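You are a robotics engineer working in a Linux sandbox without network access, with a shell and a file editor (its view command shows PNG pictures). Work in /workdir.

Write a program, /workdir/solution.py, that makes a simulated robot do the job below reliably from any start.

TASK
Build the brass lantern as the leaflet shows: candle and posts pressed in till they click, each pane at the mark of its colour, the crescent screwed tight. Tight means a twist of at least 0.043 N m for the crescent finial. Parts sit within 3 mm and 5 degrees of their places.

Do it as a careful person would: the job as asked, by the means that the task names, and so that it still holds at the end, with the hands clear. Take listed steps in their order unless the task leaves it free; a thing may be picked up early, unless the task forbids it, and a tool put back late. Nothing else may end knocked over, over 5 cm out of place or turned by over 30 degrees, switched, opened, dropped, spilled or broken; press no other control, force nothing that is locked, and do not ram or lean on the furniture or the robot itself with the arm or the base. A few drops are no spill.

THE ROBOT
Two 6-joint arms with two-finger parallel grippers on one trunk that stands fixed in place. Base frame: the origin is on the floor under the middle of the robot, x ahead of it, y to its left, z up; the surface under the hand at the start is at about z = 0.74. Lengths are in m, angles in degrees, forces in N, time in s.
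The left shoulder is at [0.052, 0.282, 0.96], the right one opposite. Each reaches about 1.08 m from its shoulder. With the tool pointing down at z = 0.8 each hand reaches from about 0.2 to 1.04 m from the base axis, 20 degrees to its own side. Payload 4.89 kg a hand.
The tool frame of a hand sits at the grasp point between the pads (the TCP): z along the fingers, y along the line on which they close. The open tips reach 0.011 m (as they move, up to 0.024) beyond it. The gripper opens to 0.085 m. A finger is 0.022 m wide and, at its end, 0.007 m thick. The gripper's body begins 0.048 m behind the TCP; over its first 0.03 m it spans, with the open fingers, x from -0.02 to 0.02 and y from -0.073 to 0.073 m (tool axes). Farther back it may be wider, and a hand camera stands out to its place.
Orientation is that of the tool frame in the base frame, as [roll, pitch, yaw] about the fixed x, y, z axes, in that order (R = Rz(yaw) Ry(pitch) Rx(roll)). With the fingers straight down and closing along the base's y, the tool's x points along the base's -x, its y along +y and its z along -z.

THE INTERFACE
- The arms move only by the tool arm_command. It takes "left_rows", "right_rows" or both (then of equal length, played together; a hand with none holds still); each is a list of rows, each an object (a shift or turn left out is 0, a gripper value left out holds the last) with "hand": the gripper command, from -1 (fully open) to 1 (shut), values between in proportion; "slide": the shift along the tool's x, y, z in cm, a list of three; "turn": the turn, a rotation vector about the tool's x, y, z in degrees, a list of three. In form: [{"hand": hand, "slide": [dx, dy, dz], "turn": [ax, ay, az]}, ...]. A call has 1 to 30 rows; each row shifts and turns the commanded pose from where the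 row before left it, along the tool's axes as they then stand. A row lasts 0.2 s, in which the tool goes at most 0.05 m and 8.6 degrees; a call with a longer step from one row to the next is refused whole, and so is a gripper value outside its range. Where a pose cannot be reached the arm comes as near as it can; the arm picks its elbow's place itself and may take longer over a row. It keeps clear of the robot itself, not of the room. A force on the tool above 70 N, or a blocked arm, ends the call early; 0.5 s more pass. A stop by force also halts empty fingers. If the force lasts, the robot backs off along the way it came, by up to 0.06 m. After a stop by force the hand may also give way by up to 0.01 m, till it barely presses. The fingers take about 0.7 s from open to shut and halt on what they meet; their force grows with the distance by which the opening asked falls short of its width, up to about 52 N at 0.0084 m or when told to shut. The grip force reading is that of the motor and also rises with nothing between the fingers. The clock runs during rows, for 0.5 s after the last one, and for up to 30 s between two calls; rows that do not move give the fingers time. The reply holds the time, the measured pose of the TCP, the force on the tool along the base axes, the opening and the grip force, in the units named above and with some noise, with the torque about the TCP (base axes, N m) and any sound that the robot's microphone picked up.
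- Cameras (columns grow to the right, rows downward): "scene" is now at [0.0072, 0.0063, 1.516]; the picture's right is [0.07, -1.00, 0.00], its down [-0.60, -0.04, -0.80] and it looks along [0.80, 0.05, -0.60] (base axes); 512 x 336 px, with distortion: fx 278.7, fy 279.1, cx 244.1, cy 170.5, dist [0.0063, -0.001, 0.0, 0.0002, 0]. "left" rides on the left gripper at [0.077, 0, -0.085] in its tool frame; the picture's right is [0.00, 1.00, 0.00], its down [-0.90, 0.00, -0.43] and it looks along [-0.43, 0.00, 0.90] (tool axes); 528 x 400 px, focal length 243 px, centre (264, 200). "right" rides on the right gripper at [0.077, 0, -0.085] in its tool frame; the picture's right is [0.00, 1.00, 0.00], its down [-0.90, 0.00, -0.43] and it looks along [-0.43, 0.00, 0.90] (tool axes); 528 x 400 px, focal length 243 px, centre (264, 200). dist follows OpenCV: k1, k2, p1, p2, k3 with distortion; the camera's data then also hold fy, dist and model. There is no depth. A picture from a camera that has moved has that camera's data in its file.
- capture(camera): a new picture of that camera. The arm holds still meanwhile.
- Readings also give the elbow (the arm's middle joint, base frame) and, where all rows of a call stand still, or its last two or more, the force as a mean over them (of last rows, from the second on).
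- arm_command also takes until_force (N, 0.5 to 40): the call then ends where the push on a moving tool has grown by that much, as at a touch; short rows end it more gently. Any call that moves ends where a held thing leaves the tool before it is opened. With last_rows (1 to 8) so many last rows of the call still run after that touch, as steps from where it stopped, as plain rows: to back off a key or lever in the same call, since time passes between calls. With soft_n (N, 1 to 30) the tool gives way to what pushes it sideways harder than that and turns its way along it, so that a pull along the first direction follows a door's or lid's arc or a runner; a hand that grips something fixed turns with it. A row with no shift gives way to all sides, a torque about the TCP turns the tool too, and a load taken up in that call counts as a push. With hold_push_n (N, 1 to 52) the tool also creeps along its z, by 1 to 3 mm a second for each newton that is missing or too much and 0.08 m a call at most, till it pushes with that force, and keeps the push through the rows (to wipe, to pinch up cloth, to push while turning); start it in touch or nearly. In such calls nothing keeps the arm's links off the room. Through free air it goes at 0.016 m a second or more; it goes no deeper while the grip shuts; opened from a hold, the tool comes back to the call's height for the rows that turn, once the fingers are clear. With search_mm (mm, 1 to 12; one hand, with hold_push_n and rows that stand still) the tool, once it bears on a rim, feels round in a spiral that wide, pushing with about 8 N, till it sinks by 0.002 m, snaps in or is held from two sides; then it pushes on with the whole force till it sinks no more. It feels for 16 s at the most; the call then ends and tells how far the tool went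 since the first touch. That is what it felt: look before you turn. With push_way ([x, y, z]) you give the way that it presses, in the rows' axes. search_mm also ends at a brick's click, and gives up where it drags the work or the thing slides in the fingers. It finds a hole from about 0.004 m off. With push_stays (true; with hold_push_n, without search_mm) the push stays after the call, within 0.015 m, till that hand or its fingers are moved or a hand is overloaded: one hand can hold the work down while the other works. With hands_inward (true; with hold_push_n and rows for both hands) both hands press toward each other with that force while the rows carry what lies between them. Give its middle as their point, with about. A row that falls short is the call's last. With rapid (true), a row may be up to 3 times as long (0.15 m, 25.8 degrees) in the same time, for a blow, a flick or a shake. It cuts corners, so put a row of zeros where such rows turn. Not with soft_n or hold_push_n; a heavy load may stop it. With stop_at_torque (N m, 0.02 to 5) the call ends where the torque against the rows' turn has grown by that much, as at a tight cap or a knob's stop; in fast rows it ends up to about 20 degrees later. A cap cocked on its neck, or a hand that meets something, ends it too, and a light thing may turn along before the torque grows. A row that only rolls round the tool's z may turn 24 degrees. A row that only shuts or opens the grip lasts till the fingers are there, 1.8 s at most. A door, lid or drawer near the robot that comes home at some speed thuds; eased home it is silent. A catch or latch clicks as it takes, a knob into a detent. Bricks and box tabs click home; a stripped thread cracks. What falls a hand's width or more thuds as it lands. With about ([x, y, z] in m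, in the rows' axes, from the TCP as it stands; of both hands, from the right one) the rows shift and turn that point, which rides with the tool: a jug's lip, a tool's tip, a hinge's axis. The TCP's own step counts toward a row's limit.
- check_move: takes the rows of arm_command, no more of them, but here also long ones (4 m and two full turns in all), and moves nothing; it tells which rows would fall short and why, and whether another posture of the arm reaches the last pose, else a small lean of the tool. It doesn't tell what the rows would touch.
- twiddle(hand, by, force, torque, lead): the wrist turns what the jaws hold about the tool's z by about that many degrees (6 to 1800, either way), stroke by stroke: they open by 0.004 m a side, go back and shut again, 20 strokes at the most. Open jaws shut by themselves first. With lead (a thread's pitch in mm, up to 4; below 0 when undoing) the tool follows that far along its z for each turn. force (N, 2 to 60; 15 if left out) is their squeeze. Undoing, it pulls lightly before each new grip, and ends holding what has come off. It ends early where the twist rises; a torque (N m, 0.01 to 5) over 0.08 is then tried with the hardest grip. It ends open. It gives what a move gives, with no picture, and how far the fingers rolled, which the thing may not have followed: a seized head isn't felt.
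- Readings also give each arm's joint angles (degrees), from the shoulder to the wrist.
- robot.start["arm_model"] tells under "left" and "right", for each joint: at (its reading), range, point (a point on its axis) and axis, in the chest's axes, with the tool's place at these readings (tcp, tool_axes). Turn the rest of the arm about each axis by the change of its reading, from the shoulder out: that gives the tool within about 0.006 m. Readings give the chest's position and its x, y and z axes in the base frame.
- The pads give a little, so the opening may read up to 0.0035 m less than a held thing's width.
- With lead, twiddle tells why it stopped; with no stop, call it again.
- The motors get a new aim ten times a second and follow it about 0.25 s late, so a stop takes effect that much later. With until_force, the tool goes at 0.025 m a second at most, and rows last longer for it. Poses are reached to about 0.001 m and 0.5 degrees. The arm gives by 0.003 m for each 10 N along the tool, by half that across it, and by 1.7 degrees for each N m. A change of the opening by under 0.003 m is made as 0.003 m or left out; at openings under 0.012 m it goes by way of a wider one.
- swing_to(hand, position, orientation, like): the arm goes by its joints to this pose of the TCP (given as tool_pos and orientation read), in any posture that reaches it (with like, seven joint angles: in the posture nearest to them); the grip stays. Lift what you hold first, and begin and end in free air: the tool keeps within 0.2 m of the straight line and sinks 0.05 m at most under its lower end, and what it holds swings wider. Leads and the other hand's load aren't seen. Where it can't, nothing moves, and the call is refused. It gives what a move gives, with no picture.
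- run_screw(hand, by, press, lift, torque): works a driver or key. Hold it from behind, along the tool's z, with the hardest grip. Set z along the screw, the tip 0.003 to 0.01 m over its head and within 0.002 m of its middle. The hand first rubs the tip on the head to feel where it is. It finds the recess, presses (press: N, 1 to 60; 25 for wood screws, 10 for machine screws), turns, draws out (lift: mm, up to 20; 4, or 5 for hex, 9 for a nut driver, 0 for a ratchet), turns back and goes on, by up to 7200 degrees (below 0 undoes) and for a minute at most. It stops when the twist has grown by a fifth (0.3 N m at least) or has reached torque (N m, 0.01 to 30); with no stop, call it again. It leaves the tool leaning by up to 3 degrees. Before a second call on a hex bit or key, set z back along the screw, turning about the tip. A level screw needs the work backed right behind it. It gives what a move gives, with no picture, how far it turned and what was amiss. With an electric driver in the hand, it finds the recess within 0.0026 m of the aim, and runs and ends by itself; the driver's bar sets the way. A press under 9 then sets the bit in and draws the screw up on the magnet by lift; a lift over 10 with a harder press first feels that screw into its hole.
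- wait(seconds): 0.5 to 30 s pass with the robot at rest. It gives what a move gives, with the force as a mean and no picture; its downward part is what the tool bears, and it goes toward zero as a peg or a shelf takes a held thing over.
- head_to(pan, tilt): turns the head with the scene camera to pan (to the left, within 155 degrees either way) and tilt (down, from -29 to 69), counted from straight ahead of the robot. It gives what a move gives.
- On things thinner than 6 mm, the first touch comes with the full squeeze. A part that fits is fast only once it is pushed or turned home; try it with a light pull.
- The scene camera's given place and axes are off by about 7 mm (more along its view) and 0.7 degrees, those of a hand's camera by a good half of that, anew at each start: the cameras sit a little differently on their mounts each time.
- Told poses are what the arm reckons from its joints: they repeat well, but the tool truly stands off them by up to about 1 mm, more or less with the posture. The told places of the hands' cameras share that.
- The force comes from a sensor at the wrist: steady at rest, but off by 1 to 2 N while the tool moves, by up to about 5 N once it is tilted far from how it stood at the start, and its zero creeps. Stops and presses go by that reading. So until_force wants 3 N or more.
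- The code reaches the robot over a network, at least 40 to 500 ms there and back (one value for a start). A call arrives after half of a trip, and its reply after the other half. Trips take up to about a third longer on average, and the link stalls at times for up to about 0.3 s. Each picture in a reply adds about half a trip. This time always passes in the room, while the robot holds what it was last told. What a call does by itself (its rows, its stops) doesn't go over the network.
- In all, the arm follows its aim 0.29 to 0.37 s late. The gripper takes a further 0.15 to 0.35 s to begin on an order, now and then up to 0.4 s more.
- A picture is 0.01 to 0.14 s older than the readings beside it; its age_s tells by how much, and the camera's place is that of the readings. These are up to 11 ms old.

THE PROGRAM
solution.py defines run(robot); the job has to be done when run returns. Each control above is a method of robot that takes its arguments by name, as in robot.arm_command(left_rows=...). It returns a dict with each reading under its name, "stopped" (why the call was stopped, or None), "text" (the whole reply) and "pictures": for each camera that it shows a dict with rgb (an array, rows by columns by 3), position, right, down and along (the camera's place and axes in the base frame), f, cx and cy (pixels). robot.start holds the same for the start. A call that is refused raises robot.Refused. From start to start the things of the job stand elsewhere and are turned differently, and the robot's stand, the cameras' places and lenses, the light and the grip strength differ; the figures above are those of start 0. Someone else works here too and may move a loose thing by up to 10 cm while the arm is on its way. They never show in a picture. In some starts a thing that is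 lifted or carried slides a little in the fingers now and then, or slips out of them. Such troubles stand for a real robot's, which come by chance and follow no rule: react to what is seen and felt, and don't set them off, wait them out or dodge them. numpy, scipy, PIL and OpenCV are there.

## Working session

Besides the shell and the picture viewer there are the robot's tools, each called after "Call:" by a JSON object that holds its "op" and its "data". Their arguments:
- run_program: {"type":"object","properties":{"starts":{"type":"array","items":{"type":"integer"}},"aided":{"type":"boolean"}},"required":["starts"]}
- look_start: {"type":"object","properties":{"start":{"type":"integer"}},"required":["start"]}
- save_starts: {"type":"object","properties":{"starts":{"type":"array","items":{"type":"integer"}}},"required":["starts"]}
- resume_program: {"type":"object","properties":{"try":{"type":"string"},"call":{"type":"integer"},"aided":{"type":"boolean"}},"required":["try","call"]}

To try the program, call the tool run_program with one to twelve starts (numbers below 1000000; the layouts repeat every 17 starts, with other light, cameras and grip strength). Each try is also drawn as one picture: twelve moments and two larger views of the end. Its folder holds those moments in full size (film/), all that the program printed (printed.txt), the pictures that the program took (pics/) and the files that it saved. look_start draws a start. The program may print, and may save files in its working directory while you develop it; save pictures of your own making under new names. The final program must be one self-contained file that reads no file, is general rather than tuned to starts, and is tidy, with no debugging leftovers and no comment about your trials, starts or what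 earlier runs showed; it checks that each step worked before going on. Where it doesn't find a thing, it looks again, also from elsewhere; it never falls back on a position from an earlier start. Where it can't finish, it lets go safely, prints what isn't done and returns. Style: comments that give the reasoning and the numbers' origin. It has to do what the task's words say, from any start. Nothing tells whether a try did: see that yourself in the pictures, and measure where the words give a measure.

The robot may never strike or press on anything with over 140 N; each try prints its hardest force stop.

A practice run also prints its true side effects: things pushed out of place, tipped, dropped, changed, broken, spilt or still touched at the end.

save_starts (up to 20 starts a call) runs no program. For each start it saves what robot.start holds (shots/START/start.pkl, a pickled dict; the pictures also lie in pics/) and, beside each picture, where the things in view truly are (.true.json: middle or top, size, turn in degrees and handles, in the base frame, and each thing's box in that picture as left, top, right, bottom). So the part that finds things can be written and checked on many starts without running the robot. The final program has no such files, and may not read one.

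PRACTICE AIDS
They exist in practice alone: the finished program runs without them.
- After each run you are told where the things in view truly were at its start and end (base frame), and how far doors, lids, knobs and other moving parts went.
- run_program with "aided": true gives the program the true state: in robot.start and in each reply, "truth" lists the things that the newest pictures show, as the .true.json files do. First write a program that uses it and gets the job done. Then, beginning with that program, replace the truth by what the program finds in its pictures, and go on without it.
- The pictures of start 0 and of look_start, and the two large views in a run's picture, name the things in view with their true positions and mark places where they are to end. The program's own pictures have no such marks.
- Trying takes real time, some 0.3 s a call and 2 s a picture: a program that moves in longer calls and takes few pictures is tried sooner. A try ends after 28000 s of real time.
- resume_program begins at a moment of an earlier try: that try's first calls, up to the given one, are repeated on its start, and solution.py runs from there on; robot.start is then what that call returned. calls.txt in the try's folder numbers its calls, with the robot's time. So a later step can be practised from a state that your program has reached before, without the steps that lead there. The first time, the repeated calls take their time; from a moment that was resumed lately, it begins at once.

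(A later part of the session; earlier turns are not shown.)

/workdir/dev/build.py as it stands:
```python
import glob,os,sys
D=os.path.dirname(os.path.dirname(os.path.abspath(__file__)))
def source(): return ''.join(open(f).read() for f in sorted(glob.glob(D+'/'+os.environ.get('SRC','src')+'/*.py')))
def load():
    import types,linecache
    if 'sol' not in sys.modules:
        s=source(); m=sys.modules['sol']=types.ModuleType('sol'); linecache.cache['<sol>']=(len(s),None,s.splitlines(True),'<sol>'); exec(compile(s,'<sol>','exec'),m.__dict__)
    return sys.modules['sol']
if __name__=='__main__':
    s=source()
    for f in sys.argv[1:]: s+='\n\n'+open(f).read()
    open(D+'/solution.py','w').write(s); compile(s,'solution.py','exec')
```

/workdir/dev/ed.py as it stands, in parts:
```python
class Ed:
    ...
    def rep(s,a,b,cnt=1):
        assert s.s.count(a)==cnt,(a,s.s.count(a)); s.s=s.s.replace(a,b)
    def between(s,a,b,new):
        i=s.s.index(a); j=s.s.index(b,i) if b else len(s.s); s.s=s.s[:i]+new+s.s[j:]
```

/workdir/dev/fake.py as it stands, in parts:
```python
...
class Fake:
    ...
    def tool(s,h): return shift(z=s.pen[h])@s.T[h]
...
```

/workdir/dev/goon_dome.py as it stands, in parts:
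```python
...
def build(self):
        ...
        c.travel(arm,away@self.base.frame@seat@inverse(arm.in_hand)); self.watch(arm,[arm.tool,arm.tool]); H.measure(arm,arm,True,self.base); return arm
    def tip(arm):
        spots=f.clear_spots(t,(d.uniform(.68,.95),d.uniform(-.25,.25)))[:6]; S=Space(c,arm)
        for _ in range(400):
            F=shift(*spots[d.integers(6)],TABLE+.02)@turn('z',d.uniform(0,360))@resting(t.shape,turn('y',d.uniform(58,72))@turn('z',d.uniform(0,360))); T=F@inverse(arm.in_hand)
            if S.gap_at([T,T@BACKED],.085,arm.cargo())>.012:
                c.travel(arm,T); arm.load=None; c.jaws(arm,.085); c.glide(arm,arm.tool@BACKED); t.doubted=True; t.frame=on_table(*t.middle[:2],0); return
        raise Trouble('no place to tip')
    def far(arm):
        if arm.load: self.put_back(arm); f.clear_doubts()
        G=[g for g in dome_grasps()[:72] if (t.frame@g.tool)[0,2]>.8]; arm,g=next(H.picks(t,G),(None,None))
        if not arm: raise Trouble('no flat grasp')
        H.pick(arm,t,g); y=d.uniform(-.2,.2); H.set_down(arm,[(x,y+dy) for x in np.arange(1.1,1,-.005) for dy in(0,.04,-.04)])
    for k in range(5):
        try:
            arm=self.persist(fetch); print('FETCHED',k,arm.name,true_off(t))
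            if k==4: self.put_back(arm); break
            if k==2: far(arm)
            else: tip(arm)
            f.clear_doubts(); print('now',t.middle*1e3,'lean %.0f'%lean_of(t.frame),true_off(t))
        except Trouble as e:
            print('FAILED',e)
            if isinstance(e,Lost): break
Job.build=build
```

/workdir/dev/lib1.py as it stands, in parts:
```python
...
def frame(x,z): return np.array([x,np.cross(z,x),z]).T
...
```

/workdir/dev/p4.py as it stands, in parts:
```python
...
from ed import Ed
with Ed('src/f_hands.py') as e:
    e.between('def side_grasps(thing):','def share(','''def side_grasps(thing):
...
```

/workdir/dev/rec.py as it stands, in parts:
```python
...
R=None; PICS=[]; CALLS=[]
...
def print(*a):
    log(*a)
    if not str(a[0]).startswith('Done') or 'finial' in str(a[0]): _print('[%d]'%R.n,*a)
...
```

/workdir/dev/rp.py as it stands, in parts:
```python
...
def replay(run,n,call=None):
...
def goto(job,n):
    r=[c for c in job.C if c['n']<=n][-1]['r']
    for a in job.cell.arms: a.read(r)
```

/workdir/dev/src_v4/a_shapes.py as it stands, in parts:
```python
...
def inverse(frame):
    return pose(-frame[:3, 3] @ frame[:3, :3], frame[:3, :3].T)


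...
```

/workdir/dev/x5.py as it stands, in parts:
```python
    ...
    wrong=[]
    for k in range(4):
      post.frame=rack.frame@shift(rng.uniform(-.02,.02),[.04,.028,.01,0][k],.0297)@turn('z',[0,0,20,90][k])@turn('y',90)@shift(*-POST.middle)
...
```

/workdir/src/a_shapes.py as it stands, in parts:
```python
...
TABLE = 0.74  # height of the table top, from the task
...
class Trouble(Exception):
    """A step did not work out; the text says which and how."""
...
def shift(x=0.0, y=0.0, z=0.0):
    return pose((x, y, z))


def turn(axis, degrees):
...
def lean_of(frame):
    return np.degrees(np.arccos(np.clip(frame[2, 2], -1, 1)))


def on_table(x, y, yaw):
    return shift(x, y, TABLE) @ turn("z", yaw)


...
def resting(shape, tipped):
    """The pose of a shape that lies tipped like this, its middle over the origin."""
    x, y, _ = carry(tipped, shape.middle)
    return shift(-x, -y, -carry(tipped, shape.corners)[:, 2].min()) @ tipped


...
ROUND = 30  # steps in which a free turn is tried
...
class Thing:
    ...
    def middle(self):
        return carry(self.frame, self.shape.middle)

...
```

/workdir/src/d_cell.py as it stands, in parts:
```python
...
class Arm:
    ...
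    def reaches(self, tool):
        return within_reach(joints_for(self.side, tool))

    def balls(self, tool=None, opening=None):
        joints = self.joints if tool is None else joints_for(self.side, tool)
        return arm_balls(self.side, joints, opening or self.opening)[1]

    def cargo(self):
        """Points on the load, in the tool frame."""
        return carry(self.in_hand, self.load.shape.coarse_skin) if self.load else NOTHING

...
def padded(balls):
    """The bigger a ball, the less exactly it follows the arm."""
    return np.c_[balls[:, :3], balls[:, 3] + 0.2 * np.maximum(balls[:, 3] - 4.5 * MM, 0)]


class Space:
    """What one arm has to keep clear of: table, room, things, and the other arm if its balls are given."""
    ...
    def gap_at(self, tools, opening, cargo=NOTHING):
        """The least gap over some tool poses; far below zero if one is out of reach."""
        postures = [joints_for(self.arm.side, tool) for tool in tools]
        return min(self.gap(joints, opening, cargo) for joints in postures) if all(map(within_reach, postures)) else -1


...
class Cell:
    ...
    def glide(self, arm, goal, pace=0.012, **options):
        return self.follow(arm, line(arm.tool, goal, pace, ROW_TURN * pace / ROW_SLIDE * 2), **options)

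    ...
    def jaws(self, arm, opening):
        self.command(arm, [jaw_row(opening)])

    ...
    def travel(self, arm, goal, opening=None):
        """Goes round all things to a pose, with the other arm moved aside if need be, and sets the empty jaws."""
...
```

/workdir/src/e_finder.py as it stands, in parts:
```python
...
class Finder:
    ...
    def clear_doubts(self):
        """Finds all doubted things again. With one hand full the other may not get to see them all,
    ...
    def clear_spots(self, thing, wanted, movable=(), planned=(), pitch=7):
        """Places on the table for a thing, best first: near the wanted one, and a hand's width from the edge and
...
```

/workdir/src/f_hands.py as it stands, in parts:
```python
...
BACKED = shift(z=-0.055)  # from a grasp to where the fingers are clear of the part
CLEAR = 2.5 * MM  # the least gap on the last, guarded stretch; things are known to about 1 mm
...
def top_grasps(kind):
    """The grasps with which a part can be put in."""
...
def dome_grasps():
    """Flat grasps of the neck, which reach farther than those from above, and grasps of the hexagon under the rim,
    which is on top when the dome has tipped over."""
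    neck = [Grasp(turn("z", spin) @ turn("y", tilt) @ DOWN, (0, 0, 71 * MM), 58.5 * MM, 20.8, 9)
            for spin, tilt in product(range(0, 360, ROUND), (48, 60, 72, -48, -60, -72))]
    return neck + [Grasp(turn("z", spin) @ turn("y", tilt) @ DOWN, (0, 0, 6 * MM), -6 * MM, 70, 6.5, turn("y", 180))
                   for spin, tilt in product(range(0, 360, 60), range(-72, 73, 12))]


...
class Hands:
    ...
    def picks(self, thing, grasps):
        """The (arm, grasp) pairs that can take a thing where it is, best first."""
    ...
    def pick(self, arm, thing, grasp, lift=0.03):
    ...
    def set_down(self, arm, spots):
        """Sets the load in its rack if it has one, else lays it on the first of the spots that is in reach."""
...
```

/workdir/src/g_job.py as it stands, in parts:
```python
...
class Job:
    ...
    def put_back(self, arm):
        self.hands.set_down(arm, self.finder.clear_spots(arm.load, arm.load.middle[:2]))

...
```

Call:
{"op": "run_program", "data": {"starts": [186,187,188,190,191,199], "aided": true}}

```text
start 186: the program ran to its end; ended at 478 s after 215 calls; force stops 0; side effects: none; picture: runs/052_start186/film.png
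truly, at the start (base frame, m): lantern base middle [0.767, 0.018, 0.754], turned 7.0 degrees; red pane middle [0.884, -0.129, 0.798], turned -89.0 degrees; green pane middle [0.95, -0.258, 0.798], turned -89.0 degrees; blue pane middle [0.885, -0.194, 0.798], turned -89.0 degrees; red pane middle [0.949, -0.193, 0.798], turned -89.0 degrees; green pane middle [0.886, -0.259, 0.798], turned -89.0 degrees; blue pane middle [0.948, -0.128, 0.798], turned -89.0 degrees; lantern crown middle [1.007, 0.234, 0.747], turned -89.0 degrees; lantern dome middle [0.973, -0.01, 0.781], turned 157.0 degrees; battery candle middle [0.846, 0.148, 0.758], turned 111.0 degrees; lantern post middle [0.749, 0.437, 0.806], turned -83.0 degrees; lantern post middle [0.756, 0.382, 0.806], turned -83.0 degrees; lantern post middle [0.763, 0.328, 0.806], turned -83.0 degrees; lantern post middle [0.805, 0.444, 0.806], turned -83.0 degrees; lantern post middle [0.812, 0.389, 0.806], turned -83.0 degrees; lantern post middle [0.819, 0.335, 0.806], turned -83.0 degrees
truly, at the end (base frame, m): lantern base middle [0.723, -0.002, 0.754], turned 7.0 degrees; red pane middle [0.884, -0.129, 0.798], turned -89.0 degrees; green pane middle [0.95, -0.258, 0.798], turned -89.0 degrees; blue pane middle [0.885, -0.194, 0.798], turned -89.0 degrees; red pane middle [0.949, -0.193, 0.798], turned -89.0 degrees; green pane middle [0.886, -0.259, 0.798], turned -89.0 degrees; blue pane middle [0.948, -0.128, 0.798], turned -89.0 degrees; lantern crown middle [1.007, 0.234, 0.747], turned -89.0 degrees; lantern dome middle [0.702, -0.233, 0.782], turned 127.0 degrees; battery candle middle [0.846, 0.148, 0.758], turned 111.0 degrees; lantern post middle [0.749, 0.437, 0.806], turned -83.0 degrees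; lantern post middle [0.756, 0.382, 0.806], turned -83.0 degrees; lantern post middle [0.763, 0.328, 0.806], turned -83.0 degrees; lantern post middle [0.805, 0.444, 0.806], turned -83.0 degrees; lantern post middle [0.812, 0.389, 0.806], turned -83.0 degrees; lantern post middle [0.819, 0.335, 0.806], turned -83.0 degrees
[77] FETCHED 0 right (array([ 0.1, -0.3, -1.1]), 1)
[90] now [ 686.  -241.   781.5] lean 0 (array([1. , 0. , 0.5]), 0)
[102] FETCHED 1 right (array([ 0.3,  0.4, -1.1]), 0)
[114] now [ 762.2 -230.4  781.5] lean 0 (array([0.8, 0.4, 0.5]), 0)
[126] FETCHED 2 right (array([-0. , -0.1, -1.5]), 0)
[153] FAILED there is no place to set the dome down
[161] Trying again: can't be put in as it is held.
[182] FETCHED 3 right (array([ 0.3,  0.1, -0.6]), 0)
[195] now [ 718.5 -231.8  781.5] lean 0 (array([ 0.5, -1.2,  0.5]), 0)
[206] FETCHED 4 right (array([-0.1,  0.2, -0.8]), 0)

start 187: the program ran to its end; ended at 486 s after 217 calls; force stops 0; side effects: none; picture: runs/052_start187/film.png
truly, at the start (base frame, m): lantern base middle [0.859, -0.035, 0.754], turned -99.0 degrees; red pane middle [0.835, -0.198, 0.798], turned -95.0 degrees; green pane middle [0.888, -0.333, 0.798], turned -95.0 degrees; blue pane middle [0.83, -0.263, 0.798], turned -95.0 degrees; red pane middle [0.893, -0.268, 0.798], turned -95.0 degrees; green pane middle [0.824, -0.328, 0.798], turned -95.0 degrees; blue pane middle [0.899, -0.204, 0.798], turned -95.0 degrees; lantern crown middle [0.995, 0.154, 0.747], turned 96.0 degrees; lantern dome middle [1.006, -0.22, 0.781], turned 52.0 degrees; battery candle middle [0.801, 0.097, 0.758], turned -140.0 degrees; lantern post middle [0.798, 0.333, 0.806], turned -93.0 degrees; lantern post middle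 [0.795, 0.278, 0.806], turned -93.0 degrees; lantern post middle [0.793, 0.223, 0.806], turned -93.0 degrees; lantern post middle [0.854, 0.331, 0.806], turned -93.0 degrees; lantern post middle [0.851, 0.276, 0.806], turned -93.0 degrees; lantern post middle [0.849, 0.221, 0.806], turned -93.0 degrees
truly, at the end (base frame, m): lantern base middle [0.722, -0.045, 0.754], turned -105.0 degrees; red pane middle [0.835, -0.198, 0.798], turned -95.0 degrees; green pane middle [0.888, -0.333, 0.798], turned -95.0 degrees; blue pane middle [0.83, -0.263, 0.798], turned -95.0 degrees; red pane middle [0.893, -0.268, 0.798], turned -95.0 degrees; green pane middle [0.824, -0.328, 0.798], turned -95.0 degrees; blue pane middle [0.899, -0.204, 0.798], turned -95.0 degrees; lantern crown middle [0.995, 0.154, 0.747], turned 96.0 degrees; lantern dome middle [0.933, -0.024, 0.782], turned -45.0 degrees; battery candle middle [0.801, 0.097, 0.758], turned -140.0 degrees; lantern post middle [0.798, 0.333, 0.806], turned -93.0 degrees; lantern post middle [0.795, 0.278, 0.806], turned -93.0 degrees; lantern post middle [0.793, 0.223, 0.806], turned -93.0 degrees; lantern post middle [0.854, 0.331, 0.806], turned -93.0 degrees; lantern post middle [0.851, 0.276, 0.806], turned -93.0 degrees; lantern post middle [0.849, 0.221, 0.806], turned -93.0 degrees
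[76] FETCHED 0 right (array([-1.5, -1.1, -1.2]), 0)
[88] now [959.4  46.8 781.5] lean 0 (array([-1.4, -0.8,  0.5]), 0)
[101] FETCHED 1 left (array([ 0.1, -0.2, -0.2]), 0)
[114] now [613.7  94.3 781.5] lean 0 (array([-0.7,  0.7,  0.5]), 0)
[126] FETCHED 2 left (array([-0.2, -0.4, -1.6]), 0)
[153] FAILED there is no place to set the dome down
[161] Trying again: can't be put in as it is held.
[183] FETCHED 3 left (array([ 0.1, -1.1, -1. ]), 0)
[196] now [956.3  -4.1 781.5] lean 0 (array([-0.3, -0.9,  0.5]), 0)
[208] FETCHED 4 left (array([ 0.1,  0.1, -1.2]), 0)

start 188: the program ran to its end; ended at 586 s after 251 calls; force stops 0; side effects: none; picture: runs/052_start188/film.png
truly, at the start (base frame, m): lantern base middle [0.861, 0.01, 0.754], turned -97.0 degrees; red pane middle [0.763, -0.146, 0.798], turned -90.0 degrees; green pane middle [0.827, -0.276, 0.798], turned -90.0 degrees; blue pane middle [0.763, -0.211, 0.798], turned -90.0 degrees; red pane middle [0.827, -0.211, 0.798], turned -90.0 degrees; green pane middle [0.763, -0.276, 0.798], turned -90.0 degrees; blue pane middle [0.827, -0.146, 0.798], turned -90.0 degrees; lantern crown middle [0.993, 0.222, 0.747], turned 84.0 degrees; lantern dome middle [1.027, -0.056, 0.781], turned 164.0 degrees; battery candle middle [0.778, 0.146, 0.758], turned -27.0 degrees; lantern post middle [0.816, 0.349, 0.806], turned -97.0 degrees; lantern post middle [0.809, 0.294, 0.806], turned -97.0 degrees; lantern post middle [0.802, 0.24, 0.806], turned -97.0 degrees; lantern post middle [0.871, 0.342, 0.806], turned -97.0 degrees; lantern post middle [0.865, 0.287, 0.806], turned -97.0 degrees; lantern post middle [0.858, 0.233, 0.806], turned -97.0 degrees
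truly, at the end (base frame, m): lantern base middle [0.723, 0.018, 0.754], turned -98.0 degrees; red pane middle [0.763, -0.146, 0.798], turned -90.0 degrees; green pane middle [0.827, -0.276, 0.798], turned -90.0 degrees; blue pane middle [0.763, -0.211, 0.798], turned -90.0 degrees; red pane middle [0.827, -0.211, 0.798], turned -90.0 degrees; green pane middle [0.763, -0.276, 0.798], turned -90.0 degrees; blue pane middle [0.827, -0.146, 0.798], turned -90.0 degrees; lantern crown middle [0.993, 0.222, 0.747], turned 84.0 degrees; lantern dome middle [0.933, 0.018, 0.782], turned 22.0 degrees; battery candle middle [0.778, 0.146, 0.758], turned -27.0 degrees; lantern post middle [0.816, 0.349, 0.806], turned -97.0 degrees; lantern post middle [0.809, 0.294, 0.806], turned -97.0 degrees; lantern post middle [0.802, 0.24, 0.806], turned -97.0 degrees; lantern post middle [0.871, 0.342, 0.806], turned -97.0 degrees; lantern post middle [0.865, 0.287, 0.806], turned -97.0 degrees; lantern post middle [0.858, 0.233, 0.806], turned -97.0 degrees
[110] FETCHED 0 right (array([ 0.8,  0.6, -0.4]), 1)
[123] now [981.7 -55.5 781.5] lean 0 (array([-0.7,  0.5,  0.5]), 0)
[136] FETCHED 1 right (array([-0.2,  0.8, -0.5]), 0)
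[149] now [967.   83.2 781.5] lean 0 (array([-0. , -0.2,  0.5]), 0)
[161] FETCHED 2 left (array([-0.4,  1.1, -0.2]), 0)
[204] now [1030.   -48.8  781.5] lean 0 (array([0. , 0.8, 0.5]), 0)
[217] FETCHED 3 right (array([ 0.4,  0.5, -0.6]), 1)
[230] now [997.2   4.3 781.5] lean 0 (array([-1.2,  0.7,  0.5]), 0)
[243] FETCHED 4 left (array([ 0.1, -0.5,  0.1]), 1)

start 190: the program ran to its end; ended at 606 s after 285 calls; force stops 0; side effects: none; picture: runs/052_start190/film.png
truly, at the start (base frame, m): lantern base middle [0.91, -0.183, 0.754], turned 81.0 degrees; red pane middle [0.89, -0.376, 0.798], turned -111.0 degrees; green pane middle [0.904, -0.52, 0.798], turned -111.0 degrees; blue pane middle [0.867, -0.436, 0.798], turned -111.0 degrees; red pane middle [0.927, -0.459, 0.798], turned -111.0 degrees; green pane middle [0.844, -0.497, 0.798], turned -111.0 degrees; blue pane middle [0.95, -0.398, 0.798], turned -111.0 degrees; lantern crown middle [0.989, 0.031, 0.747], turned -94.0 degrees; lantern dome middle [1.056, -0.123, 0.781], turned 84.0 degrees; battery candle middle [0.697, -0.098, 0.758], turned -121.0 degrees; lantern post middle [0.785, 0.188, 0.806], turned -93.0 degrees; lantern post middle [0.783, 0.133, 0.806], turned -93.0 degrees; lantern post middle [0.78, 0.078, 0.806], turned -93.0 degrees; lantern post middle [0.841, 0.186, 0.806], turned -93.0 degrees; lantern post middle [0.839, 0.131, 0.806], turned -93.0 degrees; lantern post middle [0.836, 0.076, 0.806], turned -93.0 degrees
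truly, at the end (base frame, m): lantern base middle [0.723, -0.087, 0.754], turned 81.0 degrees; red pane middle [0.89, -0.376, 0.798], turned -111.0 degrees; green pane middle [0.904, -0.52, 0.798], turned -111.0 degrees; blue pane middle [0.867, -0.436, 0.798], turned -111.0 degrees; red pane middle [0.927, -0.459, 0.798], turned -111.0 degrees; green pane middle [0.844, -0.497, 0.798], turned -111.0 degrees; blue pane middle [0.95, -0.398, 0.798], turned -111.0 degrees; lantern crown middle [0.989, 0.031, 0.747], turned -94.0 degrees; lantern dome middle [0.911, -0.171, 0.782], turned 21.0 degrees; battery candle middle [0.701, -0.337, 0.758], turned 150.0 degrees; lantern post middle [0.785, 0.188, 0.806], turned -93.0 degrees; lantern post middle [0.783, 0.133, 0.806], turned -93.0 degrees; lantern post middle [0.78, 0.078, 0.806], turned -93.0 degrees; lantern post middle [0.841, 0.186, 0.806], turned -93.0 degrees; lantern post middle [0.839, 0.131, 0.806], turned -93.0 degrees; lantern post middle [0.836, 0.076, 0.806], turned -93.0 degrees
[144] FETCHED 0 right (array([ 0.3,  0.2, -0.9]), 0)
[156] now [ 955.3 -176.6  781.5] lean 0 (array([-0.3, -0.4,  0.5]), 0)
[168] FETCHED 1 right (array([-0.3,  0.1, -0.5]), 0)
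[181] now [941.5 -97.2 781.5] lean 0 (array([-0.5, -0.8,  0.5]), 0)
[193] FETCHED 2 right (array([ 0.5, -0.1, -1.2]), 0)
[219] FAILED there is no place to set the dome down
[227] Trying again: can't be put in as it is held.
[250] FETCHED 3 right (array([-0.5,  1. , -0.3]), 1)
[262] now [991.5 -90.2 781.5] lean 0 (array([-1.5,  0.2,  0.5]), 0)
[275] FETCHED 4 right (array([-1.4, -0.3, -0.7]), 0)

start 191: the program ran to its end; ended at 295 s after 115 calls; force stops 0; side effects: none; picture: runs/052_start191/film.png
truly, at the start (base frame, m): lantern base middle [0.761, -0.079, 0.754], turned -72.0 degrees; red pane middle [0.769, -0.248, 0.798], turned -79.0 degrees; green pane middle [0.857, -0.362, 0.798], turned -79.0 degrees; blue pane middle [0.782, -0.311, 0.798], turned -79.0 degrees; red pane middle [0.845, -0.299, 0.798], turned -79.0 degrees; green pane middle [0.795, -0.375, 0.798], turned -79.0 degrees; blue pane middle [0.832, -0.235, 0.798], turned -79.0 degrees; lantern crown middle [0.952, 0.185, 0.747], turned -101.0 degrees; lantern dome middle [0.98, -0.07, 0.781], turned -46.0 degrees; battery candle middle [0.789, 0.114, 0.758], turned -165.0 degrees; lantern post middle [0.73, 0.296, 0.806], turned -67.0 degrees; lantern post middle [0.751, 0.245, 0.806], turned -67.0 degrees; lantern post middle [0.772, 0.194, 0.806], turned -67.0 degrees; lantern post middle [0.782, 0.317, 0.806], turned -67.0 degrees; lantern post middle [0.803, 0.267, 0.806], turned -67.0 degrees; lantern post middle [0.824, 0.216, 0.806], turned -67.0 degrees
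truly, at the end (base frame, m): lantern base middle [0.744, -0.045, 0.754], turned -72.0 degrees; red pane middle [0.769, -0.248, 0.798], turned -79.0 degrees; green pane middle [0.857, -0.362, 0.798], turned -79.0 degrees; blue pane middle [0.782, -0.311, 0.798], turned -79.0 degrees; red pane middle [0.845, -0.299, 0.798], turned -79.0 degrees; green pane middle [0.795, -0.375, 0.798], turned -79.0 degrees; blue pane middle [0.832, -0.235, 0.798], turned -79.0 degrees; lantern crown middle [0.952, 0.185, 0.747], turned -101.0 degrees; lantern dome middle [1.045, -0.043, 0.782], turned 33.0 degrees; battery candle middle [0.789, 0.114, 0.758], turned -165.0 degrees; lantern post middle [0.73, 0.296, 0.806], turned -67.0 degrees; lantern post middle [0.751, 0.245, 0.806], turned -67.0 degrees; lantern post middle [0.772, 0.194, 0.806], turned -67.0 degrees; lantern post middle [0.782, 0.317, 0.806], turned -67.0 degrees; lantern post middle [0.803, 0.267, 0.806], turned -67.0 degrees; lantern post middle [0.824, 0.216, 0.806], turned -67.0 degrees
[76] FETCHED 0 right (array([-0.1, -0.1, -0.5]), 0)
[88] now [1008.8  -62.5  781.5] lean 0 (array([0.2, 0.5, 0.5]), 0)
[100] FETCHED 1 right (array([-0.7,  0.7, -0.2]), 1)
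[113] now [1045.2  -42.8  781.5] lean 0 (array([-0.2, -0.2,  0.5]), 0)
[113] Trying again: no hand can grip the dome.
[113] Trying again: no hand can grip the dome.
[113] Trying again: no hand can grip the dome.
[113] Trying again: no hand can grip the dome.
[113] Trying again: no hand can grip the dome.
[113] Trying again: no hand can grip the dome.
[113] Trying again: no hand can grip the dome.
[113] Trying again: no hand can grip the dome.
[113] Trying again: no hand can grip the dome.
[113] Trying again: no hand can grip the dome.
[113] Trying again: no hand can grip the dome.
[113] Trying again: no hand can grip the dome.
[113] Trying again: no hand can grip the dome.
[113] FAILED no hand can grip the dome
[113] Trying again: no hand can grip the dome.
[113] Trying again: no hand can grip the dome.
[113] Trying again: no hand can grip the dome.
[113] Trying again: no hand can grip the dome.
[113] Trying again: no hand can grip the dome.
[113] Trying again: no hand can grip the dome.
[113] Trying again: no hand can grip the dome.
[113] Trying again: no hand can grip the dome.
[113] Trying again: no hand can grip the dome.
[113] Trying again: no hand can grip the dome.
[113] Trying again: no hand can grip the dome.
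[113] Trying again: no hand can grip the dome.
[113] Trying again: no hand can grip the dome.
[113] FAILED no hand can grip the dome
[113] Trying again: no hand can grip the dome.
[113] Trying again: no hand can grip the dome.
[113] Trying again: no hand can grip the dome.
[113] Trying again: no hand can grip the dome.
[113] Trying again: no hand can grip the dome.
[113] Trying again: no hand can grip the dome.
[113] Trying again: no hand can grip the dome.
[113] Trying again: no hand can grip the dome.
[113] Trying again: no hand can grip the dome.
[113] Trying again: no hand can grip the dome.
[113] Trying again: no hand can grip the dome.
[113] Trying again: no hand can grip the dome.
[113] Trying again: no hand can grip the dome.
[113] FAILED no hand can grip the dome

start 199: the program ran to its end; ended at 541 s after 232 calls; force stops 0; side effects: none; picture: runs/052_start199/film.png
truly, at the start (base frame, m): lantern base middle [0.885, -0.02, 0.754], turned -90.0 degrees; red pane middle [0.846, -0.174, 0.798], turned -109.0 degrees; green pane middle [0.865, -0.318, 0.798], turned -109.0 degrees; blue pane middle [0.825, -0.236, 0.798], turned -109.0 degrees; red pane middle [0.886, -0.256, 0.798], turned -109.0 degrees; green pane middle [0.804, -0.297, 0.798], turned -109.0 degrees; blue pane middle [0.907, -0.195, 0.798], turned -109.0 degrees; lantern crown middle [1.013, 0.113, 0.747], turned -93.0 degrees; lantern dome middle [1.027, -0.194, 0.781], turned 3.0 degrees; battery candle middle [0.756, 0.118, 0.758], turned -16.0 degrees; lantern post middle [0.907, 0.364, 0.806], turned -100.0 degrees; lantern post middle [0.898, 0.31, 0.806], turned -100.0 degrees; lantern post middle [0.888, 0.256, 0.806], turned -100.0 degrees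; lantern post middle [0.962, 0.354, 0.806], turned -100.0 degrees; lantern post middle [0.953, 0.3, 0.806], turned -100.0 degrees; lantern post middle [0.943, 0.246, 0.806], turned -100.0 degrees
truly, at the end (base frame, m): lantern base middle [0.723, -0.044, 0.754], turned -90.0 degrees; red pane middle [0.846, -0.174, 0.798], turned -109.0 degrees; green pane middle [0.865, -0.318, 0.798], turned -109.0 degrees; blue pane middle [0.825, -0.236, 0.798], turned -109.0 degrees; red pane middle [0.886, -0.256, 0.798], turned -109.0 degrees; green pane middle [0.804, -0.297, 0.798], turned -109.0 degrees; blue pane middle [0.907, -0.195, 0.798], turned -109.0 degrees; lantern crown middle [1.012, 0.114, 0.747], turned -93.0 degrees; lantern dome middle [1.056, 0.023, 0.784], turned -151.0 degrees; battery candle middle [0.756, 0.118, 0.758], turned -16.0 degrees; lantern post middle [0.907, 0.364, 0.806], turned -100.0 degrees; lantern post middle [0.898, 0.31, 0.806], turned -100.0 degrees; lantern post middle [0.888, 0.256, 0.806], turned -100.0 degrees; lantern post middle [0.962, 0.354, 0.806], turned -100.0 degrees; lantern post middle [0.953, 0.3, 0.806], turned -100.0 degrees; lantern post middle [0.943, 0.246, 0.806], turned -100.0 degrees
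[109] Trying again: the grip missed the dome.
[130] FETCHED 0 right (array([-0.3,  0.3, -1.2]), 0)
[143] now [ 663.6 -276.8  781.5] lean 0 (array([-0.6, -0.2, -0.5]), 0)
[155] FETCHED 1 right (array([ 0.5,  0.6, -1.7]), 0)
[158] ODD {'right hand out of reach, approached as far as the arm can': "row 5 (row 5: the arm would meet the robot's body; short by 0.004 m and 0.0 degrees)"}
[167] now [ 657.  -330.9  781.5] lean 0 (array([-0. ,  0.9,  0.5]), 0)
[178] FETCHED 2 right (array([ 0.1,  0.2, -1.2]), 0)
[220] now [1056.5   22.5  781.5] lean 0 (array([-0.5,  0.5,  2.5]), 5)
[224] Trying again: the dome isn't where it was.
[230] Trying again: no hand can grip the dome.
[230] Trying again: no hand can grip the dome.
[230] Trying again: no hand can grip the dome.
[230] Trying again: no hand can grip the dome.
[230] Trying again: no hand can grip the dome.
[230] Trying again: no hand can grip the dome.
[230] Trying again: no hand can grip the dome.
[230] Trying again: no hand can grip the dome.
[230] Trying again: no hand can grip the dome.
[230] Trying again: no hand can grip the dome.
[230] Trying again: no hand can grip the dome.
[230] Trying again: no hand can grip the dome.
[230] FAILED no hand can grip the dome
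[230] Trying again: no hand can grip the dome.
[230] Trying again: no hand can grip the dome.
[230] Trying again: no hand can grip the dome.
[230] Trying again: no hand can grip the dome.
[230] Trying again: no hand can grip the dome.
[230] Trying again: no hand can grip the dome.
[230] Trying again: no hand can grip the dome.
[230] Trying again: no hand can grip the dome.
[230] Trying again: no hand can grip the dome.
[230] Trying again: no hand can grip the dome.
[230] Trying again: no hand can grip the dome.
[230] Trying again: no hand can grip the dome.
[230] Trying again: no hand can grip the dome.
[230] FAILED no hand can grip the dome
```

```bash
cd /workdir/dev && export OMP_NUM_THREADS=1 OPENBLAS_NUM_THREADS=1 && cat /tmp/a0 /tmp/a1 | grep -v "hand over" | uniq | cut -c1-200 | grep -v released | tail -16; cat > z1.py <<'E'
from rp import *
from collections import Counter
run,n=sys.argv[1],int(sys.argv[2]); job=replay(run,n); goto(job,n); c=job.cell; t=job.finder.loose['dome']
print(t.middle, lean_of(t.frame)); b=c.backdrop; b=b[(b[:,2]<TABLE+.005)&(abs(b[:,1]-t.middle[1])<.08)]; print('fence',b[:,0].min())
for arm in c.arms:
    S=Space(c,arm,spared=[t]); S.floor=TABLE-CLEAR; R=[]
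    for g in top_grasps(t.kind)+dome_grasps()[:72]:
        T=t.frame@g.tool; P=[T,T@shift(z=-.025),T@BACKED,shift(z=.03)@T]
        if all(arm.reaches(p) for p in P):
            B=padded(arm.balls(T,g.opening)); d,i=S.tree.query(B[:,:3]); k=np.argmin(d-B[:,3])
            R.append((round(180-lean_of(T)),round(np.degrees(np.arctan2(T[1,2],T[0,2]))),'camup' if T[2,0]>0 else 'camdown',round(S.gap_at(P,g.opening)*1e3,1),S.tree.data[i[k]].round(2).tolist(),round(B[k,3],3)))
    print(arm.name); [print('  ',r) for r in sorted(R)]
E
python z1.py 052_start191 113; python z1.py 052_start199 230; python vw.py 052_start199 224 228 229 230 -k 2
```

```text
L7 base 0.70 -0.13 path 8.5 m  off% by path 0.29 by time 0.45  min edge 99  height 60 clock 872 cpu 117 
L8 base 0.79 -0.00 path 8.2 m  off% by path 0.32 by time 0.33  min edge 96  height 71 clock 894 cpu 235 
L5 base 0.72 -0.02 path 8.5 m  off% by path 0.24 by time 0.29  min edge 75  height 64 clock 869 cpu 157 
L6 base 0.79 -0.00 path 8.3 m  off% by path 0.13 by time 0.13  min edge 135  height 65 clock 862 cpu 257 
L9 base 0.72 -0.09 path 8.0 m  off% by path 0.23 by time 0.30  min edge 111  height 61 clock 850 cpu 130 
L12 base 0.72 -0.05 path 8.7 m  off% by path 0.16 by time 0.23  min edge 123  height 58 clock 905 cpu 118 
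L1 base 0.72 0.02 path 7.6 m  off% by path 0.17 by time 0.25  min edge 117  height 59 clock 869 cpu 119 
Trying again: the pane had to be moved to where it can be gripped well.
Trying again: the pane had to be moved to where it can be gripped well.
Trying again: the pane had to be moved to where it can be gripped well.
L2 base 0.72 0.06 path 9.8 m  off% by path 0.17 by time 0.24  min edge 108  height 61 clock 971 cpu 134 
L10 base 0.74 0.02 path 8.7 m  off% by path 0.22 by time 0.20  min edge 108  height 62 clock 899 cpu 116 
L14 base 0.74 -0.04 path 8.2 m  off% by path 0.17 by time 0.19  min edge 96  height 61 clock 882 cpu 189 
L11 base 0.72 0.08 path 9.0 m  off% by path 0.19 by time 0.27  min edge 108  height 69 clock 877 cpu 215 
L13 base 0.72 0.02 path 8.4 m  off% by path 0.17 by time 0.22  min edge 129  height 63 clock 882 cpu 200 
L15 base 0.77 -0.00 path 7.4 m  off% by path 0.23 by time 0.20  min edge 120  height 65 clock 863 cpu 167 
[ 0.97 -0.02  0.78] 0.0
fence 1.1010000000000006
left
   (36, -60, 'camdown', 40.0, [0.8, 0.27, 0.86], np.float64(0.071))
   (36, -60, 'camup', 40.0, [0.8, 0.27, 0.86], np.float64(0.071))
   (36, -30, 'camdown', np.float64(24.5), [0.82, 0.22, 0.86], np.float64(0.071))
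   (36, -30, 'camup', np.float64(24.5), [0.82, 0.22, 0.86], np.float64(0.071))
   (36, 0, 'camdown', 40.0, [0.77, 0.19, 0.86], np.float64(0.071))
   (36, 0, 'camup', 40.0, [0.77, 0.19, 0.86], np.float64(0.071))
   (48, -60, 'camdown', np.float64(-2.5), [0.8, 0.27, 0.86], np.float64(0.071))
   (48, -60, 'camup', np.float64(-2.5), [0.8, 0.27, 0.86], np.float64(0.071))
   (48, -30, 'camdown', np.float64(-21.4), [0.77, 0.19, 0.86], np.float64(0.071))
   (48, 0, 'camdown', np.float64(14.4), [0.77, 0.19, 0.86], np.float64(0.053))
   (48, 0, 'camup', np.float64(14.4), [0.77, 0.19, 0.86], np.float64(0.053))
   (60, -60, 'camdown', np.float64(-50.6), [0.78, 0.32, 0.86], np.float64(0.071))
   (60, -60, 'camup', np.float64(-50.6), [0.78, 0.32, 0.86], np.float64(0.071))
   (60, -30, 'camdown', np.float64(-64.0), [0.75, 0.25, 0.86], np.float64(0.071))
   (60, 0, 'camdown', np.float64(-5.8), [0.77, 0.19, 0.85], np.float64(0.053))
   (60, 0, 'camup', np.float64(-5.8), [0.77, 0.19, 0.85], np.float64(0.053))
   (72, -60, 'camdown', np.float64(-59.8), [0.78, 0.32, 0.83], np.float64(0.071))
   (72, -60, 'camup', np.float64(-59.8), [0.78, 0.32, 0.83], np.float64(0.071))
   (72, 0, 'camdown', np.float64(-53.7), [0.78, 0.11, 0.78], np.float64(0.071))
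right
   (24, 0, 'camdown', 40.0, [0.83, -0.22, 0.85], np.float64(0.071))
   (24, 0, 'camup', 40.0, [0.83, -0.22, 0.85], np.float64(0.071))
   (24, 30, 'camdown', 40.0, [0.83, -0.23, 0.85], np.float64(0.071))
   (24, 30, 'camup', 40.0, [0.83, -0.23, 0.85], np.float64(0.071))
   (36, 0, 'camdown', 40.0, [0.83, -0.22, 0.85], np.float64(0.071))
   (36, 0, 'camup', 40.0, [0.83, -0.22, 0.85], np.float64(0.071))
   (36, 30, 'camdown', 40.0, [0.83, -0.24, 0.85], np.float64(0.071))
   (36, 30, 'camup', 40.0, [0.83, -0.24, 0.85], np.float64(0.071))
   (36, 60, 'camdown', 40.0, [0.84, -0.3, 0.85], np.float64(0.071))
   (36, 60, 'camup', 40.0, [0.84, -0.3, 0.85], np.float64(0.071))
   (48, -30, 'camdown', 40.0, [0.8, 0.01, 0.77], np.float64(0.014))
   (48, -30, 'camup', 40.0, [0.77, -0.23, 0.85], np.float64(0.071))
   (48, 0, 'camdown', np.float64(11.2), [0.77, -0.23, 0.85], np.float64(0.071))
   (48, 0, 'camup', np.float64(11.2), [0.77, -0.23, 0.85], np.float64(0.071))
   (48, 30, 'camdown', np.float64(-14.6), [0.77, -0.26, 0.85], np.float64(0.071))
   (48, 30, 'camup', np.float64(-14.6), [0.77, -0.26, 0.85], np.float64(0.071))
   (48, 60, 'camdown', np.float64(7.8), [0.85, -0.32, 0.85], np.float64(0.071))
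   (48, 60, 'camup', np.float64(7.8), [0.85, -0.32, 0.85], np.float64(0.071))
   (60, -30, 'camdown', np.float64(28.1), [0.79, -0.06, 0.77], np.float64(0.071))
   (60, -30, 'camup', np.float64(28.1), [0.79, -0.06, 0.77], np.float64(0.071))
   (60, 0, 'camdown', np.float64(-14.3), [0.76, -0.23, 0.85], np.float64(0.053))
   (60, 0, 'camup', np.float64(-14.3), [0.76, -0.23, 0.85], np.float64(0.053))
   (60, 30, 'camdown', np.float64(-63.3), [0.77, -0.27, 0.84], np.float64(0.071))
   (60, 60, 'camdown', np.float64(-44.3), [0.77, -0.23, 0.85], np.float64(0.053))
   (60, 60, 'camup', np.float64(-44.3), [0.77, -0.23, 0.85], np.float64(0.053))
   (72, 60, 'camdown', np.float64(-69.7), [0.79, -0.38, 0.81], np.float64(0.071))
   (72, 60, 'camup', np.float64(-69.7), [0.79, -0.38, 0.81], np.float64(0.071))
[1.06 0.02 0.78] 1.2074182697257333e-06
fence 1.1010000000000006
left
   (48, -31, 'camdown', np.float64(-18.8), [0.89, 0.26, 0.86], np.float64(0.071))
   (48, -31, 'camup', np.float64(-18.8), [0.89, 0.26, 0.86], np.float64(0.071))
   (60, -31, 'camdown', np.float64(-33.2), [0.89, 0.26, 0.85], np.float64(0.071))
   (60, -31, 'camup', np.float64(-33.2), [0.89, 0.26, 0.85], np.float64(0.071))
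   (60, -1, 'camdown', np.float64(22.7), [0.75, 0.01, 0.77], np.float64(0.053))
   (72, -31, 'camdown', np.float64(-36.5), [0.87, 0.28, 0.76], np.float64(0.071))
right
   (60, 29, 'camdown', np.float64(-59.0), [0.82, -0.23, 0.85], np.float64(0.071))
224 left
228 left
228 left
230 right
```

View /workdir/view/a.png

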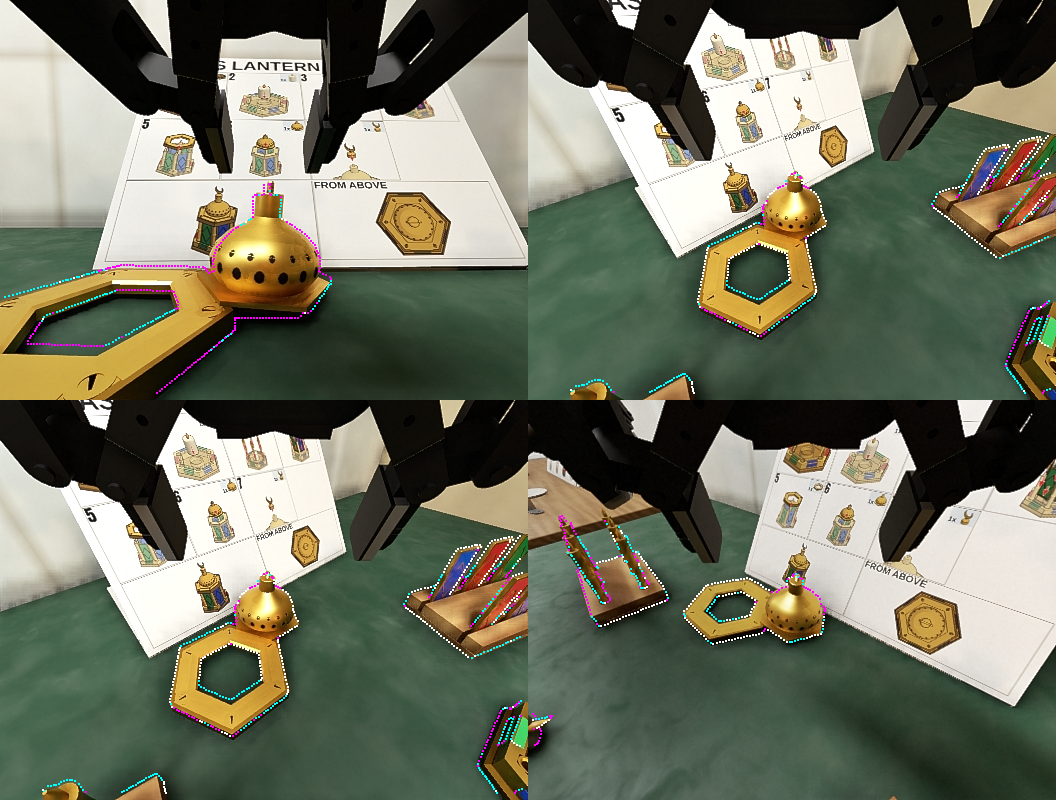

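```bash
cd /workdir/dev && export OMP_NUM_THREADS=1 OPENBLAS_NUM_THREADS=1 && python - <<'E'
from ed import Ed
with Ed('src/f_hands.py') as e:
    e.rep("product(range(0, 360, ROUND), (48, 60, 72, -48, -60, -72))]","product(range(0, 360, 10), (40, 50, 60, 72, -40, -50, -60, -72))]")
with Ed('dev/goon_dome.py') as e:
    e.between("    def tip(arm):","    for k in range(5):",'''    def tip(arm):
        if arm.load: H.set_down(arm,f.clear_spots(t,(.85,0))); f.clear_doubts()
        G=[g for g in dome_grasps()[:288] if .45<-g.tool[2,2]<.55 or -g.tool[2,2]<.35]; G.sort(key=lambda g:-g.tool[2,2])
        arm,g=next(H.picks(t,[g for g in G if -g.tool[2,2]<.35]),(None,None))
        if not arm: arm,g=next(H.picks(t,G),(None,None))
        if not arm: raise Trouble('no flat grasp')
        H.pick(arm,t,g); S=Space(c,arm)
        for _ in range(30):
          spots=f.clear_spots(t,(d.uniform(.68,.95),d.uniform(-.25,.25)))[:6]
          for _ in range(200):
            F=shift(*spots[d.integers(6)],TABLE+.012)@turn('z',d.uniform(0,360))@resting(t.shape,turn('y',d.uniform(100,120))@turn('z',d.uniform(0,360))); T=F@inverse(arm.in_hand)
            if S.gap_at([T,T@BACKED],.06,arm.cargo())>.009:
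                try: c.travel(arm,T)
                except NoWay: break
                arm.load=None; c.jaws(arm,.06); c.glide(arm,arm.tool@BACKED); t.doubted=True; t.frame=on_table(*t.middle[:2],0); return
        raise Trouble('no place to tip')
''')
    e.rep("""            if k==4: self.put_back(arm); break
            if k==2: far(arm)
            else: tip(arm)
""","""            if k==3: self.put_back(arm); break
            tip(arm)
""")
    e.rep("if isinstance(e,Lost): break","if isinstance(e,Lost) or 'no hand' in str(e): break")
    e.rep("for k in range(5):","for k in range(4):")
E
cd .. && python dev/build.py dev/rec.py dev/goon_dome.py; cd dev; (nohup python reachdome.py far $(seq 31 90) > /tmp/a0 2>&1 &)
```

```text
(no output)
```

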